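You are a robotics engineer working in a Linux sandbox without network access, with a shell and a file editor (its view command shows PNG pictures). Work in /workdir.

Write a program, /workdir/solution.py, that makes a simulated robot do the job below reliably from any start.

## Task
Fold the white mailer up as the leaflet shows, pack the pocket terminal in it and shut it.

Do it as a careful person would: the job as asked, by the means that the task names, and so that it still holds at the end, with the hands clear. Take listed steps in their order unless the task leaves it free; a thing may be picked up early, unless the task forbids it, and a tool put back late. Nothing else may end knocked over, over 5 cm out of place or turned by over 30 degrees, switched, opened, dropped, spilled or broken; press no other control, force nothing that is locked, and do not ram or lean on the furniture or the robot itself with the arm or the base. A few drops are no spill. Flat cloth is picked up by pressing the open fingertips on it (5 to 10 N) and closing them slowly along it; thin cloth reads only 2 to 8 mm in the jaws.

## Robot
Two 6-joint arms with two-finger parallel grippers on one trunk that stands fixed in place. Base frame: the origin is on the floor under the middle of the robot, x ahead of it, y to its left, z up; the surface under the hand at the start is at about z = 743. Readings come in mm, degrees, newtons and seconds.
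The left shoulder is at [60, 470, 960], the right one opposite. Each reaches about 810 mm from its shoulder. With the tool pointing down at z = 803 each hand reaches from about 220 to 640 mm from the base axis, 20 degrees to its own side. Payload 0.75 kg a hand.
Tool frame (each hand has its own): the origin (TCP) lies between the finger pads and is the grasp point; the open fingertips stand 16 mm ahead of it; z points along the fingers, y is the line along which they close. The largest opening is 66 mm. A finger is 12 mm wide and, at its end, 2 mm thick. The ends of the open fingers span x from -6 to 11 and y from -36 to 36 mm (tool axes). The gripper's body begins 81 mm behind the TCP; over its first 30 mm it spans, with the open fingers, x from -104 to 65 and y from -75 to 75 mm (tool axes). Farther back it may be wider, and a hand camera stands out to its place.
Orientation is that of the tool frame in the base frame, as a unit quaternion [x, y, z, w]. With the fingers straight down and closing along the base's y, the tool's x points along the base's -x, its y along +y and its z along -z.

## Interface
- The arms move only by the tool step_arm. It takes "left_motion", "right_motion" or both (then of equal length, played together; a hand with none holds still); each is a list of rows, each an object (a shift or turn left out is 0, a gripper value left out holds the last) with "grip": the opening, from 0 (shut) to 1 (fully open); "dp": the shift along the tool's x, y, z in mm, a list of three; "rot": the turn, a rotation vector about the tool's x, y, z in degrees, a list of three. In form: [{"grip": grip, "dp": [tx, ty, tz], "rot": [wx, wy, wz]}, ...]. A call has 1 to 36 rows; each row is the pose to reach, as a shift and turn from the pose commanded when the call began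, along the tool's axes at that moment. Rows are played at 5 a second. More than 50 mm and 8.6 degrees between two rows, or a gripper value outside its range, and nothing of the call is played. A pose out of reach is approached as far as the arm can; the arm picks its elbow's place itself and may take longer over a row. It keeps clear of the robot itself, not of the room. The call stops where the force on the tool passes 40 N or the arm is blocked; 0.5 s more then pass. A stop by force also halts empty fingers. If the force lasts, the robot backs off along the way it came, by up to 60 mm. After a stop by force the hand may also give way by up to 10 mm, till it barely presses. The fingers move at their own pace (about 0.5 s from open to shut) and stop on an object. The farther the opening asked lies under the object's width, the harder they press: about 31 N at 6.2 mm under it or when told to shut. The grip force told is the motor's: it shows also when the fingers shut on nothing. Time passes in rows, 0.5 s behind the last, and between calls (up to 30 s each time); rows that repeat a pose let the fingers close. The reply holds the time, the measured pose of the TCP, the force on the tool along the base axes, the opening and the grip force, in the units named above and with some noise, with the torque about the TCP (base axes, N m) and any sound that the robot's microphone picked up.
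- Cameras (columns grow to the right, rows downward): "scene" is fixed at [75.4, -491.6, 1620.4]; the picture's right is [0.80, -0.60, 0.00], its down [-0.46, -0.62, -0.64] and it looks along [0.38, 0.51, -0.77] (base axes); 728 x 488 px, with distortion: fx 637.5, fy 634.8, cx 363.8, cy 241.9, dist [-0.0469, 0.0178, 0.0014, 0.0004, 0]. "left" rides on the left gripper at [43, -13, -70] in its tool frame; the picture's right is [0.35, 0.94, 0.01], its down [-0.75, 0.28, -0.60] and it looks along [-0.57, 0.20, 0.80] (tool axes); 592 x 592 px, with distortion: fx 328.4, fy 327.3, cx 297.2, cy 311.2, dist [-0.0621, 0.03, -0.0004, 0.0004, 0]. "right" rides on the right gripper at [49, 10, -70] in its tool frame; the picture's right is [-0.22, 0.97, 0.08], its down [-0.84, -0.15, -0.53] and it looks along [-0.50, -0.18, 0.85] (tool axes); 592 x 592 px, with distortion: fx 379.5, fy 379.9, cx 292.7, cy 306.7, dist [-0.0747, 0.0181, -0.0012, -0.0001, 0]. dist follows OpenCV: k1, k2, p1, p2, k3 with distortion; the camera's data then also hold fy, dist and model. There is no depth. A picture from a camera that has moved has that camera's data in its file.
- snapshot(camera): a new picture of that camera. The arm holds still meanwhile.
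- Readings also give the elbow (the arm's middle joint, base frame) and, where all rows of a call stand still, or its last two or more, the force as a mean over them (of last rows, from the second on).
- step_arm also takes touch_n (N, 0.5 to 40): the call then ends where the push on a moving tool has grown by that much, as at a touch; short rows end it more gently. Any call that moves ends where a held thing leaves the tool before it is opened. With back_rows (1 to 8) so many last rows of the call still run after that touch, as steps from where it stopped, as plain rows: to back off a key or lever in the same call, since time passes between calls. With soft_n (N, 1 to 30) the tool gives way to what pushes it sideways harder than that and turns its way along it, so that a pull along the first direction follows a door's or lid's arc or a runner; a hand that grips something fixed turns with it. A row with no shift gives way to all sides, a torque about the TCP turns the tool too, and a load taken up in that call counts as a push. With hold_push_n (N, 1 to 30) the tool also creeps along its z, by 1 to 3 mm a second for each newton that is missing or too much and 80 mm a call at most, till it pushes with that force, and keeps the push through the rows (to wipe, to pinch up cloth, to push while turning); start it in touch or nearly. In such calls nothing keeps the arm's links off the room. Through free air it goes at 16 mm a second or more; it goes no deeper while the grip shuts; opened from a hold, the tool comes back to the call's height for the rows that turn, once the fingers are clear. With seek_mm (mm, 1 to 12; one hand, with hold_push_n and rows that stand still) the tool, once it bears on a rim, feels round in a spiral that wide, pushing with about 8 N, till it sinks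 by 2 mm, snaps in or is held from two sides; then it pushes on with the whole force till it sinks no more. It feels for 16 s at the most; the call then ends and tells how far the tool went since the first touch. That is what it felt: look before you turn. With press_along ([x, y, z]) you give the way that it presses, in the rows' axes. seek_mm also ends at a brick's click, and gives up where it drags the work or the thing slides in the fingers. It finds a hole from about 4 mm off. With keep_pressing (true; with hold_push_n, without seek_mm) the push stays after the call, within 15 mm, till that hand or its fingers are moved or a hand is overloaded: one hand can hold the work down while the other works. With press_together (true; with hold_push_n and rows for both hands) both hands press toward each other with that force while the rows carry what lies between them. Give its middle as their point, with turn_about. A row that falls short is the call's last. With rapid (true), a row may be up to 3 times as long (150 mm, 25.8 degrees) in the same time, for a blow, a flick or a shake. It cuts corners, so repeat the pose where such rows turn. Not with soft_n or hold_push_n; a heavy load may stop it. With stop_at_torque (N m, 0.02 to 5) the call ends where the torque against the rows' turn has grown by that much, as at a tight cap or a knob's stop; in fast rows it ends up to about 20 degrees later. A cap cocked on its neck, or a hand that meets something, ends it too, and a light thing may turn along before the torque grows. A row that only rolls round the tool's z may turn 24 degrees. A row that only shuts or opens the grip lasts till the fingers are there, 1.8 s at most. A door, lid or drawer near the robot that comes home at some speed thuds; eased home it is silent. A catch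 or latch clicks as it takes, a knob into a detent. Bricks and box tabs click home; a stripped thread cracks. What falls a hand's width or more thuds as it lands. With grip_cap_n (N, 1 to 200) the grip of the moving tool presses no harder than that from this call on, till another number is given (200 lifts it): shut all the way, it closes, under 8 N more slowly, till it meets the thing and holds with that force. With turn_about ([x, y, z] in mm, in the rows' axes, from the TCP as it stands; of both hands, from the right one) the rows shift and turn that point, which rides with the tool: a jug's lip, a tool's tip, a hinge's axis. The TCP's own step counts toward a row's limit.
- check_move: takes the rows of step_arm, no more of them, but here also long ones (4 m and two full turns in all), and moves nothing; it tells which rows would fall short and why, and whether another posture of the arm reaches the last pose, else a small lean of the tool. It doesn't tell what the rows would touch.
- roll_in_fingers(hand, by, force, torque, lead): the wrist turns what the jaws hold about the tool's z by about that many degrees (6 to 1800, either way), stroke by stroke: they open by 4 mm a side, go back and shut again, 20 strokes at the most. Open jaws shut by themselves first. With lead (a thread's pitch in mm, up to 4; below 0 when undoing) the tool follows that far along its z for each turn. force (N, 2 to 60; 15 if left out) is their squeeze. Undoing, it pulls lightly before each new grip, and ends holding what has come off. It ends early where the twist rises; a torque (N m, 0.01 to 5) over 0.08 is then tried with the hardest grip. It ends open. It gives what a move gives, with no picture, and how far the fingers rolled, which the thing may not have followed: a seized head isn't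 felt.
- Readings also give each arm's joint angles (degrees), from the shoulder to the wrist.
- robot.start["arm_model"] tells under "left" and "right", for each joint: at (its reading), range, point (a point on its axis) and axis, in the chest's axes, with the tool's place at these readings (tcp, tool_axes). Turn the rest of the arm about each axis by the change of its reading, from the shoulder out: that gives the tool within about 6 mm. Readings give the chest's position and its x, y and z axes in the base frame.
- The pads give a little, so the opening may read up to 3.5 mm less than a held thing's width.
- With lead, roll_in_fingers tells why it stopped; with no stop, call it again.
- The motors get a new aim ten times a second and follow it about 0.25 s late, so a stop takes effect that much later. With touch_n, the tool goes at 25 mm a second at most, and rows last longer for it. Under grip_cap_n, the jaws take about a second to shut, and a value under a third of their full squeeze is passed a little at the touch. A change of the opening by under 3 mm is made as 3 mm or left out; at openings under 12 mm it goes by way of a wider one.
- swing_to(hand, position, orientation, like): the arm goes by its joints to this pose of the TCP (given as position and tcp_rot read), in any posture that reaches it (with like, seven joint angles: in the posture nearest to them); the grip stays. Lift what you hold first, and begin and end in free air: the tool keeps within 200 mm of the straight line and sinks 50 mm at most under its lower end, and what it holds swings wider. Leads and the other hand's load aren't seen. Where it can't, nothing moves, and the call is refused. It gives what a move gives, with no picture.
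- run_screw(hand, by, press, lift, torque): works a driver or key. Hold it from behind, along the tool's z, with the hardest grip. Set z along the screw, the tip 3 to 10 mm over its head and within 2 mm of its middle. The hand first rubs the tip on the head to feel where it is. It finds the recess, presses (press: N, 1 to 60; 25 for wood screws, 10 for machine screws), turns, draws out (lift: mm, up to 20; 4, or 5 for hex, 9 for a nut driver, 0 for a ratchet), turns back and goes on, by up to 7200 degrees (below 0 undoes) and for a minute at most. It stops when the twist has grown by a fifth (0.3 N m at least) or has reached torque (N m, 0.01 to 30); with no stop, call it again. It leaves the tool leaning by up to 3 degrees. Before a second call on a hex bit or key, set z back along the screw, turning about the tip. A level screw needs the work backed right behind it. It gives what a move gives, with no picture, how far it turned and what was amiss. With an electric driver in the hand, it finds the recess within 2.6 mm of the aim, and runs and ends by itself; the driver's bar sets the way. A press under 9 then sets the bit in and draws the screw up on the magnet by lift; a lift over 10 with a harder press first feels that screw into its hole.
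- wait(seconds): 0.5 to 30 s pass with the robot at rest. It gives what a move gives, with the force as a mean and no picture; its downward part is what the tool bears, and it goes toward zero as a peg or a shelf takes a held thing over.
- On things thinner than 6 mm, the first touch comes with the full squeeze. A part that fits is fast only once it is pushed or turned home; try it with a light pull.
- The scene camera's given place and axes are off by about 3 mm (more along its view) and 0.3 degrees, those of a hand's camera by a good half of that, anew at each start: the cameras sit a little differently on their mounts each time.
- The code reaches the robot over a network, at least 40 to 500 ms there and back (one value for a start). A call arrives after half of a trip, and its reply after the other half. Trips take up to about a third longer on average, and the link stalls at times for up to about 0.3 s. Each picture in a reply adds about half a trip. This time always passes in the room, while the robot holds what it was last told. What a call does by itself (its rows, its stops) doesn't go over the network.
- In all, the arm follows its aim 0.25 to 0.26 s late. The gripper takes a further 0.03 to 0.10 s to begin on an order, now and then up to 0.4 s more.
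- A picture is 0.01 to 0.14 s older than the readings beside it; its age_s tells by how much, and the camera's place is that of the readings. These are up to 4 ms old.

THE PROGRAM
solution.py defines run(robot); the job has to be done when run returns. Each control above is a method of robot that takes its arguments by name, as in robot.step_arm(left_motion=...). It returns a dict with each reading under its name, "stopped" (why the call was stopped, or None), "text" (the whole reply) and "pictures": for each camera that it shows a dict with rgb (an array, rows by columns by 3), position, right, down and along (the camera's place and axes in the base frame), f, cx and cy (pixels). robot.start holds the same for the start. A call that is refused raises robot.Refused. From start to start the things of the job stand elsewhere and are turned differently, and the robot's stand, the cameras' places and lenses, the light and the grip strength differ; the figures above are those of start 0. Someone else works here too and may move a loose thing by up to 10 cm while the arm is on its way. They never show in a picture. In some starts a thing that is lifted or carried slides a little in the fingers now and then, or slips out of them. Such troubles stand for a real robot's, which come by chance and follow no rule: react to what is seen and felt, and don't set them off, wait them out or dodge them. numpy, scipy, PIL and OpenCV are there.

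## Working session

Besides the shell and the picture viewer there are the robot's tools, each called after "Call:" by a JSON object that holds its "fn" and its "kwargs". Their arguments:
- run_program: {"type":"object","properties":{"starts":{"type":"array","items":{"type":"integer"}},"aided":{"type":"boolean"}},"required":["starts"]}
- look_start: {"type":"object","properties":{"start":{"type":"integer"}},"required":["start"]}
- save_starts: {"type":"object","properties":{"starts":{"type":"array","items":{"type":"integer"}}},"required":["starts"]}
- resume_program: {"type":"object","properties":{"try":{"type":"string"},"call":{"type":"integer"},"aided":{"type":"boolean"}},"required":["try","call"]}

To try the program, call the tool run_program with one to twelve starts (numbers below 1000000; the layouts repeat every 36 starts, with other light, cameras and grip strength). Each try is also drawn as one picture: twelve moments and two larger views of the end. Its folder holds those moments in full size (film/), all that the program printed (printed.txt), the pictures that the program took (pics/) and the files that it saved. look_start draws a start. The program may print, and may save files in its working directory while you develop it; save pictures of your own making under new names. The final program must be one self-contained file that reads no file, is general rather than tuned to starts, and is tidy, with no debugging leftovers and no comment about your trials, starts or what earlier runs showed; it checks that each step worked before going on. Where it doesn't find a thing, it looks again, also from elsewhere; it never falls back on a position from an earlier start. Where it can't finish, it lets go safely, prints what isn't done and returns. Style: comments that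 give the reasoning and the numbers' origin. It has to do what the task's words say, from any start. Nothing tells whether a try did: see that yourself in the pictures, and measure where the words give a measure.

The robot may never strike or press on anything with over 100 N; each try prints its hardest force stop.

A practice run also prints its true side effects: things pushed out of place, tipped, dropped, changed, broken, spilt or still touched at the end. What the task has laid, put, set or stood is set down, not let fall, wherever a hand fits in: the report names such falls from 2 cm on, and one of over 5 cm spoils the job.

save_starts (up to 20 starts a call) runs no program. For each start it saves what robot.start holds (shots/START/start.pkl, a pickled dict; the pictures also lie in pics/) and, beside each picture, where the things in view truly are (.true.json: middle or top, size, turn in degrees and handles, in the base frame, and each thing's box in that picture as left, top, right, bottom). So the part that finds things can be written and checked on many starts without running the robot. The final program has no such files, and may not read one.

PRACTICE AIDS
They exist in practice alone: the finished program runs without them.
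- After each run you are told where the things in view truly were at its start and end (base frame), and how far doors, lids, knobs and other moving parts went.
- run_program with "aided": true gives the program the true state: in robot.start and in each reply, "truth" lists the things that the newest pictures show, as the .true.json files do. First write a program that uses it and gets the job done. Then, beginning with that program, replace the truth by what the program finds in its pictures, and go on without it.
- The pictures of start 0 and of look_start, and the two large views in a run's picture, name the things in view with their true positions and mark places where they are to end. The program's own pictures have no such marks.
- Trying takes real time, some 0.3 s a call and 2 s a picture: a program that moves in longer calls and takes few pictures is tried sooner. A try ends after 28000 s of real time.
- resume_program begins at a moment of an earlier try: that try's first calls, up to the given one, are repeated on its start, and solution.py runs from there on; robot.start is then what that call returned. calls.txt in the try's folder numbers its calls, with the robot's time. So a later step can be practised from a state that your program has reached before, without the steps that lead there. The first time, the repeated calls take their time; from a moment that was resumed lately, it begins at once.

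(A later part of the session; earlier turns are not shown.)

```bash
cd /workdir && ls && ls src dev bak && cp -r src bak/src070 && wc -l src/*
```

```text
bak
dev
pics
runs
shots
solution.py
src
start0
bak:
src053
src068

dev:
arm.py
b.py
cal1.py
cal2.py
core.py
d2.py
d3.py
dry.py
e1.py
e2.py
e3.py
e4.py
e5.py
ed.py
f1.py
flat.py
g.py
geo.py
h.py
keep.pkl
kin.py
l.py
lg.py
lib0.py
mk.py
mont.py
old
rk.py
s.py
stiff.py
t.py
t1.py
t2.py
t3.py
t4.py
t5.py
t6.py
t7.py
tail.py
te.py
tk.py
top.py
ts.py
u.py
v.py
x.py
y.py

src:
a_base.py
b_mailer.py
c_vision.py
d_room.py
e_hand.py
f_job.py
  361 src/a_base.py
  146 src/b_mailer.py
  296 src/c_vision.py
  136 src/d_room.py
  537 src/e_hand.py
  388 src/f_job.py
 1864 total
```

```bash
cd /workdir && cat src/a_base.py src/b_mailer.py
```

```text
"""Fold the white mailer as its leaflet shows, pack the pocket terminal and shut the lid.

Units are mm, degrees and newtons. Most places are given in the mailer's frame: the origin is on
the table under the middle of its floor, x runs to the right along it, y towards the lid, z up.
"""
from collections import namedtuple
from functools import cached_property, partial
from itertools import chain, product
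from operator import itemgetter

import cv2
import numpy as np
from scipy.ndimage import map_coordinates
from scipy.optimize import least_squares
from scipy.spatial import KDTree
from scipy.spatial.transform import Rotation

LEFT, RIGHT = -1, 1  # a hand, and the sign of the mailer's x on that hand's side
FRONT, BACK = -1, 1  # a long wall, and the sign of the mailer's y there
SIDES = (LEFT, RIGHT)


class Setback(Exception):
    """A step went wrong in a way that a new look and a new attempt may mend."""


# ---------------------------------------------------------------------------------- geometry

def vec(*values):
    return np.array(values, float)


def unit(v):
    return np.asarray(v, float) / np.linalg.norm(v)


def cos(angle):
    return np.cos(np.radians(angle))


def sin(angle):
    return np.sin(np.radians(angle))


def atan2(y, x):
    return np.degrees(np.arctan2(y, x))


def acos(x):
    return np.degrees(np.arccos(np.clip(x, -1, 1)))


def wrap(angle):
    return (angle + 180) % 360 - 180


def rot(x=0., y=0., z=0.):
    """The rotation matrix of a rotation vector."""
    return cv2.Rodrigues(np.radians(vec(x, y, z)))[0]


def rotvec(matrix):
    return np.degrees(Rotation.from_matrix(matrix[:3, :3]).as_rotvec())


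def pose(turn=np.eye(3), place=(0, 0, 0)):
    frame = np.eye(4)
    frame[:3, :3], frame[:3, 3] = turn, place
    return frame


def shift(*place):
    return pose(place=place)


def planar(x, y, yaw, z=0.):
    return pose(rot(z=yaw), (x, y, z))


def place_of(frame):
    """The x, y and yaw of a level pose; planar() is its inverse."""
    return vec(frame[0, 3], frame[1, 3], atan2(frame[1, 0], frame[0, 0]))


def nudge(six):
    """The pose of a rotation vector and a shift; difference() is its inverse."""
    return pose(rot(*six[:3]), six[3:])


def difference(a, b):
    step = inverse(a) @ b
    return np.r_[rotvec(step), step[:3, 3]]


def inverse(frame):
    return pose(frame[:3, :3].T, -frame[:3, :3].T @ frame[:3, 3])


def apply(frame, points):
    return np.asarray(points, float) @ frame[:3, :3].T + frame[:3, 3]


def lean(angle, towards=0.):
    """The direction from fingertips to wrist of a hand that leans towards an azimuth."""
    return vec(sin(angle) * cos(towards), sin(angle) * sin(towards), cos(angle))


# -------------------------------------------------------------------------------------- arms

# A place for a hand: the pose of the point midway between its fingertips (base frame), the
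# opening in mm, the force that it is to exert, and the least number of rows to get there.
Aim = namedtuple('Aim', 'pose opening force rows')

OPEN = 66.
TIP = shift(3, 0, 16)  # from the TCP to the middle of the fingertips
# The outermost points of an open hand, in the tool frame: fingertips, knuckles, the fingers'
# rail, the camera, the mount opposite to it, and the wrist.
HULL = np.array([point for box in (((3,), (-35, 35), (16,)),
                                   ((-28, 28), (-64, 0, 64), (-46,)),
                                   ((-21, 21), (-79, 0, 79), (-71, -98)),
                                   ((65,), (-20, 20), (-68, -95)),
                                   ((-112, -75), (-23, 23), (-95, -140)),
                                   ((-32, 32), (-36, 36), (-180, -225)))
                 for point in product(*box)], float)
PLATFORM_FRONT, PLATFORM_TOP = 175., 833.  # the robot's own slab, which overhangs the table


def moved(aim, x=0., y=0., z=0., **changes):
    """The same aim without force, shifted along the base axes."""
    return aim._replace(**{'pose': shift(x, y, z) @ aim.pose, 'force': np.zeros(3), 'rows': 1,
                           **changes})


class Arm:
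    """One arm's kinematics, the errors of its readings, and the give of its joints."""

    # Link lengths, as they follow from arm_model.
    ELBOW, FOREARM, HAND = vec(59.55, 0, 300), 300., 199.75
    LOWEST, HIGHEST = vec(-175, -104, 14, -175, -105, -175), vec(175, 70, 178, 175, 126, 175)
    PARKED = vec(0, -12, 108)  # waist, shoulder and elbow that hold the hand high at its own side
    # A joint comes to rest short of its order by DEADBAND degrees, sags by SAG degrees for each
    # N m of the arm's own weight, and gives SOFTNESS degrees for each N m from outside.
    DEADBAND = vec(.3, .68, .5, .2, .2, .35)
    SAG = vec(0, .14, .14, .1, .1, 0)
    SOFTNESS = vec(.55, .19, .25, .8, .5, 1.3)
    # Likely sizes of what the readings miss: the six joints' zeros, their bending for each N m,
    # and the turn and shift of the camera on its mount.
    ERROR_SIZE = vec(1, 1, 1, 3, 3, 3, .001, .1, .1, .3, .3, .001, .2, .2, .2, 1.5, 1.5, 1.5)

    def __init__(self, side, start):
        self.name = 'left' if side == LEFT else 'right'
        self.shoulder = vec(60, -470 * side, 960)
        self.signs = vec(side, 1, 1, side, 1, side)  # the left arm's readings are mirrored
        self.error = np.zeros(18)
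        self.read(start)
        self.forget_orders()

    def read(self, reply):
        def reading(key):
            return np.array(reply[f'{self.name}_{key}'], float)
        tool = pose(Rotation.from_quat(reading('tcp_rot')).as_matrix(), reading('position'))
        self.q = self.solve(tool, np.delete(reading('joint angles'), 2) * self.signs)
        self.force = reading('contact_force')
        self.width, self.squeeze = float(reading('width')), float(reading('grasp_force'))

    def forget_orders(self, opening=OPEN):
        """At the start and after a stop, the robot takes the measured pose as the ordered one."""
        self.order, self.planned = self.tool(self.q), self.q
        self.sense = np.zeros(6)  # which way each joint last moved
        self.aim = Aim(self.tip(), opening, np.zeros(3), 1)

    def chain(self, q):
        """The TCP's pose, and a point and the direction of each joint's axis."""
        waist = rot(z=q[0])
        fore = waist @ rot(y=q[1] + q[2])
        rolled = fore @ rot(z=q[3])
        hand = rolled @ rot(y=q[4]) @ rot(z=q[5])
        elbow = self.shoulder + waist @ rot(y=q[1]) @ self.ELBOW
        wrist = elbow + fore[:, 2] * self.FOREARM
        return (pose(hand, wrist + hand[:, 2] * self.HAND),
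                np.array([self.shoulder, self.shoulder, elbow, wrist, wrist, wrist]),
                np.array([waist[:, 2], waist[:, 1], waist[:, 1], fore[:, 2], rolled[:, 1],
                          hand[:, 2]]))

    def tool(self, q):
        return self.chain(q)[0]

    def solve(self, tool, near=None):
        """The joint angles for a TCP pose; of the wrist's two postures, the one nearer `near`."""
        x, y, z = tool[:3, 3] - tool[:3, 2] * self.HAND - self.shoulder
        span, upper = np.linalg.norm([x, y, z]), np.linalg.norm(self.ELBOW)
        crank = atan2(self.ELBOW[0], self.ELBOW[2])
        waist = atan2(y, x)
        lift = (atan2(np.hypot(x, y), z) - crank
                - acos((upper ** 2 + span ** 2 - self.FOREARM ** 2) / (2 * upper * span)))
        elbow = 180 + crank - acos((upper ** 2 + self.FOREARM ** 2 - span ** 2)
                                   / (2 * upper * self.FOREARM))
        m = (rot(z=waist) @ rot(y=lift + elbow)).T @ tool[:3, :3]
        q = vec(waist, lift, elbow, atan2(m[1, 2], m[0, 2]), acos(m[2, 2]),
                atan2(m[2, 1], -m[2, 0]))
        if near is None:
            return q
        return near + min(wrap(q - near), wrap(self.flipped(q) - near), key=np.linalg.norm)

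    @staticmethod
    def flipped(q):
        return wrap(q * [1, 1, 1, 1, -1, 1] + [0, 0, 0, 180, 0, 180])

    def weight(self, q):
        """The torques (N m) of the upper arm, the forearm and the hand, about 0.8 kg each."""
        tool, points, axes = self.chain(q)
        torque = np.zeros(6)
        for joints, mass, middle in ((2, .8, points[1] * .3 + points[2] * .7),
                                     (3, .75, points[2] * .4 + points[3] * .6),
                                     (6, .8, apply(tool, (0, 0, -130)))):
            arm = middle - points[:joints]
            torque[:joints] -= (axes[:joints, 0] * arm[:, 1] - axes[:joints, 1] * arm[:, 0]) * mass
        return torque * 9.81e-3

    def true_tool(self, q, error=None):
        error = self.error if error is None else error
        return self.tool(q + error[:6] + error[6:12] * self.weight(q))

    def tip(self):
        return self.true_tool(self.q) @ TIP

    def joints(self, tip, near=None):
        """What the joints have to read for the fingertips to be truly at this pose."""
        q = self.solve(tip @ inverse(TIP), near)
        return q - self.error[:6] - self.error[6:12] * self.weight(q)

    def allows(self, q, margin=1.):
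        """Whether the joints are within their ranges and the hand is clear of the platform."""
        x, _, z = self.hull(q).T
        return bool(np.all(q > self.LOWEST + margin) and np.all(q < self.HIGHEST - margin)
                    and np.maximum(x - PLATFORM_FRONT, z - PLATFORM_TOP).min() > 2 * margin)

    def hull(self, q):
        return apply(self.tool(q + self.error[:6]), HULL)

    def levers(self, q):
        """For each joint, the torque (N m) that a newton at the fingertips makes, by base axis."""
        tool, points, axes = self.chain(q)
        return np.cross(axes, (tool @ TIP)[:3, 3] - points) / 1000

    def can_slide(self, q, way):
        """Whether fingertips slide this way on the table, or the soft arm digs them in instead."""
        levers = self.levers(q)
        stuck = np.linalg.solve(levers.T @ np.diag(self.SOFTNESS) @ levers, way)
        return np.linalg.norm(stuck[:2]) > -1.5 * stuck[2]  # their friction coefficient is about 1

    def order_for(self, aim, q):
        """The pose to order so that the soft joints end at q and exert the aim's force."""
        self.sense = np.clip(self.sense + (q - self.planned) / .12, -1, 1)
        self.planned = q
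        return self.tool(q + self.DEADBAND * self.sense - self.SAG * self.weight(q)
                         + self.SOFTNESS * (self.levers(q) @ aim.force))

    def route(self, last, q, aims):
        """Straight pieces from one aim through others, in rows of at most 40 mm and 8 degrees."""
        rows = []
        for aim in aims:
            step = difference(last.pose, aim.pose)
            count = int(np.ceil(max(aim.rows, np.linalg.norm(step[:3]) / 8,
                                    np.linalg.norm(step[3:]) / 40)))
            for share in np.arange(1, count + 1) / count:
                row = Aim(last.pose @ nudge(step * share), aim.opening,
                          last.force + (aim.force - last.force) * share, 1)
                q = self.joints(row.pose, q)
                rows.append((row, q))
            last = aim
        return rows

    def posture(self, aims, margin=3.):
        """The joint angles at the first aim from which all the others are in reach, or None."""
        upright = self.joints(aims[0].pose)
        for q in (upright, self.joints(aims[0].pose, self.flipped(upright))):
            if all(self.allows(row, margin) for _, row in self.route(aims[0], q, aims)):
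                return q
        return None


class Stand:
    """What carries the scene camera: an arm without joints."""

    ERROR_SIZE = vec(.3, .3, .3, 3, 3, 5)
    name, q = 'scene', None

    def __init__(self):
        self.error = np.zeros(6)

    @staticmethod
    def true_tool(*_):
        return np.eye(4)

    tool = true_tool


class Rig:
    """The robot's controls, in terms of aims."""

    def __init__(self, robot):
        self.robot = robot
        self.arms = {side: Arm(side, robot.start) for side in SIDES}
        self.stand = Stand()
        self.clicks = 0

    def call(self, control, **arguments):
        try:
            reply = getattr(self.robot, control)(**arguments)
        except self.robot.Refused as refusal:
            raise Setback(f'{control} was refused: {refusal}')
        self.clicks += reply['text'].count('click')
        if 'left_position' in reply:
            for arm in self.arms.values():
                arm.read(reply)
        return reply

    def turn_joints(self, arm, q):
        aim = Aim(arm.true_tool(q) @ TIP, arm.aim.opening, np.zeros(3), 1)
        order = arm.order_for(aim, q)
        reply = self.call('swing_to', hand=arm.name, position=order[:3, 3].tolist(),
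                          orientation=Rotation.from_matrix(order[:3, :3]).as_quat().tolist(),
                          like=np.insert(q * arm.signs, 2, 0).tolist())
        arm.order, arm.aim = order, aim
        self.heed_stop(reply)

    def park(self, arm):
        if abs(arm.planned[:3] - arm.PARKED).max() > 1:
            self.turn_joints(arm, np.r_[arm.PARKED, arm.planned[3:]])

    def move(self, arm, aims):
        """Play a hand's aims one after the other."""
        route = arm.route(arm.aim, arm.planned, aims)
        if not all(arm.allows(q) for _, q in route):
            raise Setback(f'a place is out of the {arm.name} arm\'s reach')
        rows, last = [], arm.order
        for aim, q in route:
            # The allowances for friction and force lengthen a row, so split any that passes the
            # robot's limit of 50 mm and 8.6 degrees.
            step = difference(last, arm.order_for(aim, q))
            count = 1 + int(max(np.linalg.norm(step[:3]) / 8.5, np.linalg.norm(step[3:]) / 49))
            rows += [(last @ nudge(step * (k + 1) / count), aim) for k in range(count)]
            last = rows[-1][0]
        for first in range(0, len(rows), 36):
            part = rows[first:first + 36]
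            steps = [(difference(arm.order, order), aim) for order, aim in part]
            arm.order, arm.aim = part[-1]
            self.heed_stop(self.call('step_arm', **{arm.name + '_motion': [
                {'rot': step[:3].tolist(), 'dp': step[3:].tolist(), 'grip': float(aim.opening / OPEN)}
                for step, aim in steps]}))

    def heed_stop(self, reply):
        if reply['stopped'] or 'out of reach' in reply['text']:
            for arm in self.arms.values():
                arm.forget_orders(arm.aim.opening)
            raise Setback(reply['stopped'] or 'a place was out of reach')

    def picture(self, arm):
        """A new view from a hand's camera, or from the one on the stand."""
        return View(self.call('snapshot', camera=arm.name)['pictures'][arm.name], arm)


# -------------------------------------------------------------------------------- the mailer

CARD = 1.6  # the board's thickness
EDGE_SPACING = 5.  # between the points at which edges are sought in pictures

# A panel of the blank: its parent, and its convex outline, of which the first edge is the crease.
Panel = namedtuple('Panel', 'parent outline')


def cut_blank():
    """The blank's panels, parents first; the sizes are measured on pictures of it."""
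    def across(*half):
        return np.array([(-half[0][0], half[0][1]), *half, *[(-x, y) for x, y in half[:0:-1]]])

    panels = {'floor': Panel(None, across((95.8, -56), (95.8, 56))),
              ('wall', FRONT): Panel('floor', across((93.4, -56), (93.4, -107.5))),
              ('wall', BACK): Panel('floor', across((93.4, 56), (93.4, 108.1))),
              'lid': Panel(('wall', BACK), across((87.6, 108.1), (87.6, 217.7))),
              'flap': Panel('lid', across((83.5, 217.7), (83.5, 243), (81.8, 251.4), (77, 258.5),
                                          (70, 263.3), (61.5, 265)))}
    ear = [(93.4, 106.5), (93.4, 58), (142, 58), (145.4, 62), (145.4, 91), (122, 104.5)]
    for side in SIDES:
        for name, parent, outline in (
                ('outer', 'floor', [(95.8, 57), (95.8, -57), (147.8, -57), (147.8, 57)]),
                ('top', ('outer', side), [(147.8, 54), (147.8, -54), (152.6, -54), (152.6, 54)]),
                ('inner', ('top', side), [(152.6, 54), (152.6, -54), (203.5, -51), (203.5, 51)]),
                ('wing', 'lid', [(87.6, 213.4), (87.6, 110.5), (100, 113.5), (112, 124),
                                 (123, 139), (132, 156), (132, 197.3)])):
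            panels[name, side] = Panel(parent, np.array(outline) * [side, 1])
        for end in (FRONT, BACK):
            panels['ear', side, end] = Panel(('wall', end), np.array(ear) * [side, end])
    return panels


PANELS = cut_blank()
NAMES = list(PANELS)


def borders(outline):
    """For each edge (a, b, c) such that a x + b y + c is the distance outside of it."""
    along = np.roll(outline, -1, 0) - outline
    normal = along[:, ::-1] * [1, -1] / np.linalg.norm(along, axis=1)[:, None]
    normal *= np.sign(normal[0] @ (outline[0] - outline.mean(0)))
    return np.c_[normal, -(normal * outline).sum(1)]


BORDERS = [borders(panel.outline) for panel in PANELS.values()]


def outside(index, points):
    """How far points of the flat blank lie outside of one panel; below 0 is inside."""
    return (points[..., :2] @ BORDERS[index][:, :2].T + BORDERS[index][:, 2]).max(-1)


def off_blank(points):
    return np.min([outside(index, points) for index in range(len(NAMES))], axis=0)


def grid(xs, ys, z=0.):
    x, y = np.meshgrid(xs, ys)
    return np.stack([x, y, np.full(x.shape, float(z))], -1)


def sample_edges():
    """Points on all cut edges and creases: place, outward normal, panel, and if it is a crease."""
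    rows = []
    for index, panel in enumerate(PANELS.values()):
        children = [k for k, other in enumerate(PANELS.values()) if other.parent == NAMES[index]]
        for edge, (a, b) in enumerate(zip(panel.outline, np.roll(panel.outline, -1, 0))):
            count = max(1, round(np.linalg.norm(b - a) / EDGE_SPACING))
            for point in a + np.outer((np.arange(count) + .5) / count, b - a):
                thumb_notch = abs(point[0]) < 11 and point[1] < -100
                tab = abs(point[0]) > 203 and abs(abs(point[1]) - 30) < 11
                if not (thumb_notch or tab or any(outside(k, point) < .1 for k in children)):
                    rows.append([*point, CARD / 2, *BORDERS[index][edge, :2], 0, index, edge == 0])
    rows = np.array(rows)
    return rows[:, :3], rows[:, 3:6], rows[:, 6].astype(int), rows[:, 7] > 0


def sample_faces(spacing=14):
    """Points spread over the panels, and the panel of each."""
    points = grid(np.arange(-196, 197, spacing), np.arange(-100, 262, spacing), CARD).reshape(-1, 3)
    depth = np.array([outside(index, points) for index in range(len(NAMES))])
    inside = depth.min(0) < -2
    return points[inside], depth.argmin(0)[inside]


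EDGE, EDGE_NORMAL, EDGE_PANEL, EDGE_IS_CREASE = sample_edges()
FACE, FACE_PANEL = sample_faces()
RIM = off_blank(EDGE + 5 * EDGE_NORMAL) > 3  # the flat blank's edges that have table beside them


class Mailer:
    """Where the mailer lies, and how far each crease is folded."""

    def __init__(self, place, table):
        self.place = vec(*place)  # x, y and yaw in the base frame
        self.table = table
        self.fold = dict.fromkeys(NAMES[1:], 0.)
        # The range that each crease can be in; those that nothing has touched yet are left out.
        self.play = {name: (-45, 115) for name in self.fold if name == 'lid' or name[0] == 'ear'}

    def lock(self, side):
        """Note that a side's tabs have clicked; they hold its panels and the long walls square."""
        for name in (('outer', side), ('top', side), ('inner', side), ('ear', side, FRONT),
                     ('ear', side, BACK), ('wall', FRONT), ('wall', BACK)):
            self.fold[name], self.play[name] = 90., (90, 90)

    @property
    def frame(self):
        return planar(*self.place, self.table)

    def panel_frames(self, fold=None):
        """For each panel, the map from the flat blank to its folded place in the mailer's frame."""
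        fold, frames = {**self.fold, **(fold or {})}, {'floor': np.eye(4)}
        for index, name in enumerate(NAMES[1:], 1):
            a, b, _ = BORDERS[index][0]
            turn, pivot = rot(-b * fold[name], a * fold[name]), vec(*PANELS[name].outline[0], CARD / 2)
            frames[name] = frames[PANELS[name].parent] @ pose(turn, pivot - turn @ pivot)
        return np.array(list(frames.values()))


def folded(frames, points, panels):
    return np.einsum('nij,nj->ni', frames[panels, :3, :3], points) + frames[panels, :3, 3]


def placed(places, points, z=0.):
    """The mailer's points in the base frame, for each of many places (x, y, yaw) at once."""
    x, y, yaw = np.atleast_2d(places).T[..., None]
    return np.stack(np.broadcast_arrays(x + cos(yaw) * points[..., 0] - sin(yaw) * points[..., 1],
                                        y + sin(yaw) * points[..., 0] + cos(yaw) * points[..., 1],
                                        z + points[..., 2]), -1)


def unhidden(frames, points, eye):
    """Which points no panel hides from the eye; all is in the mailer's frame."""
    seen = np.ones(len(points), bool)
    for index, frame in enumerate(frames):
        back = inverse(frame)
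        near, far = apply(back, eye) - [0, 0, CARD / 2], apply(back, points) - [0, 0, CARD / 2]
        behind = far[:, 2] * np.sign(near[2]) < -1
        crossing = near + (far[behind] - near) * (near[2] / (near[2] - far[behind, 2]))[:, None]
        seen[behind] &= outside(index, crossing) > 0
    return seen
```

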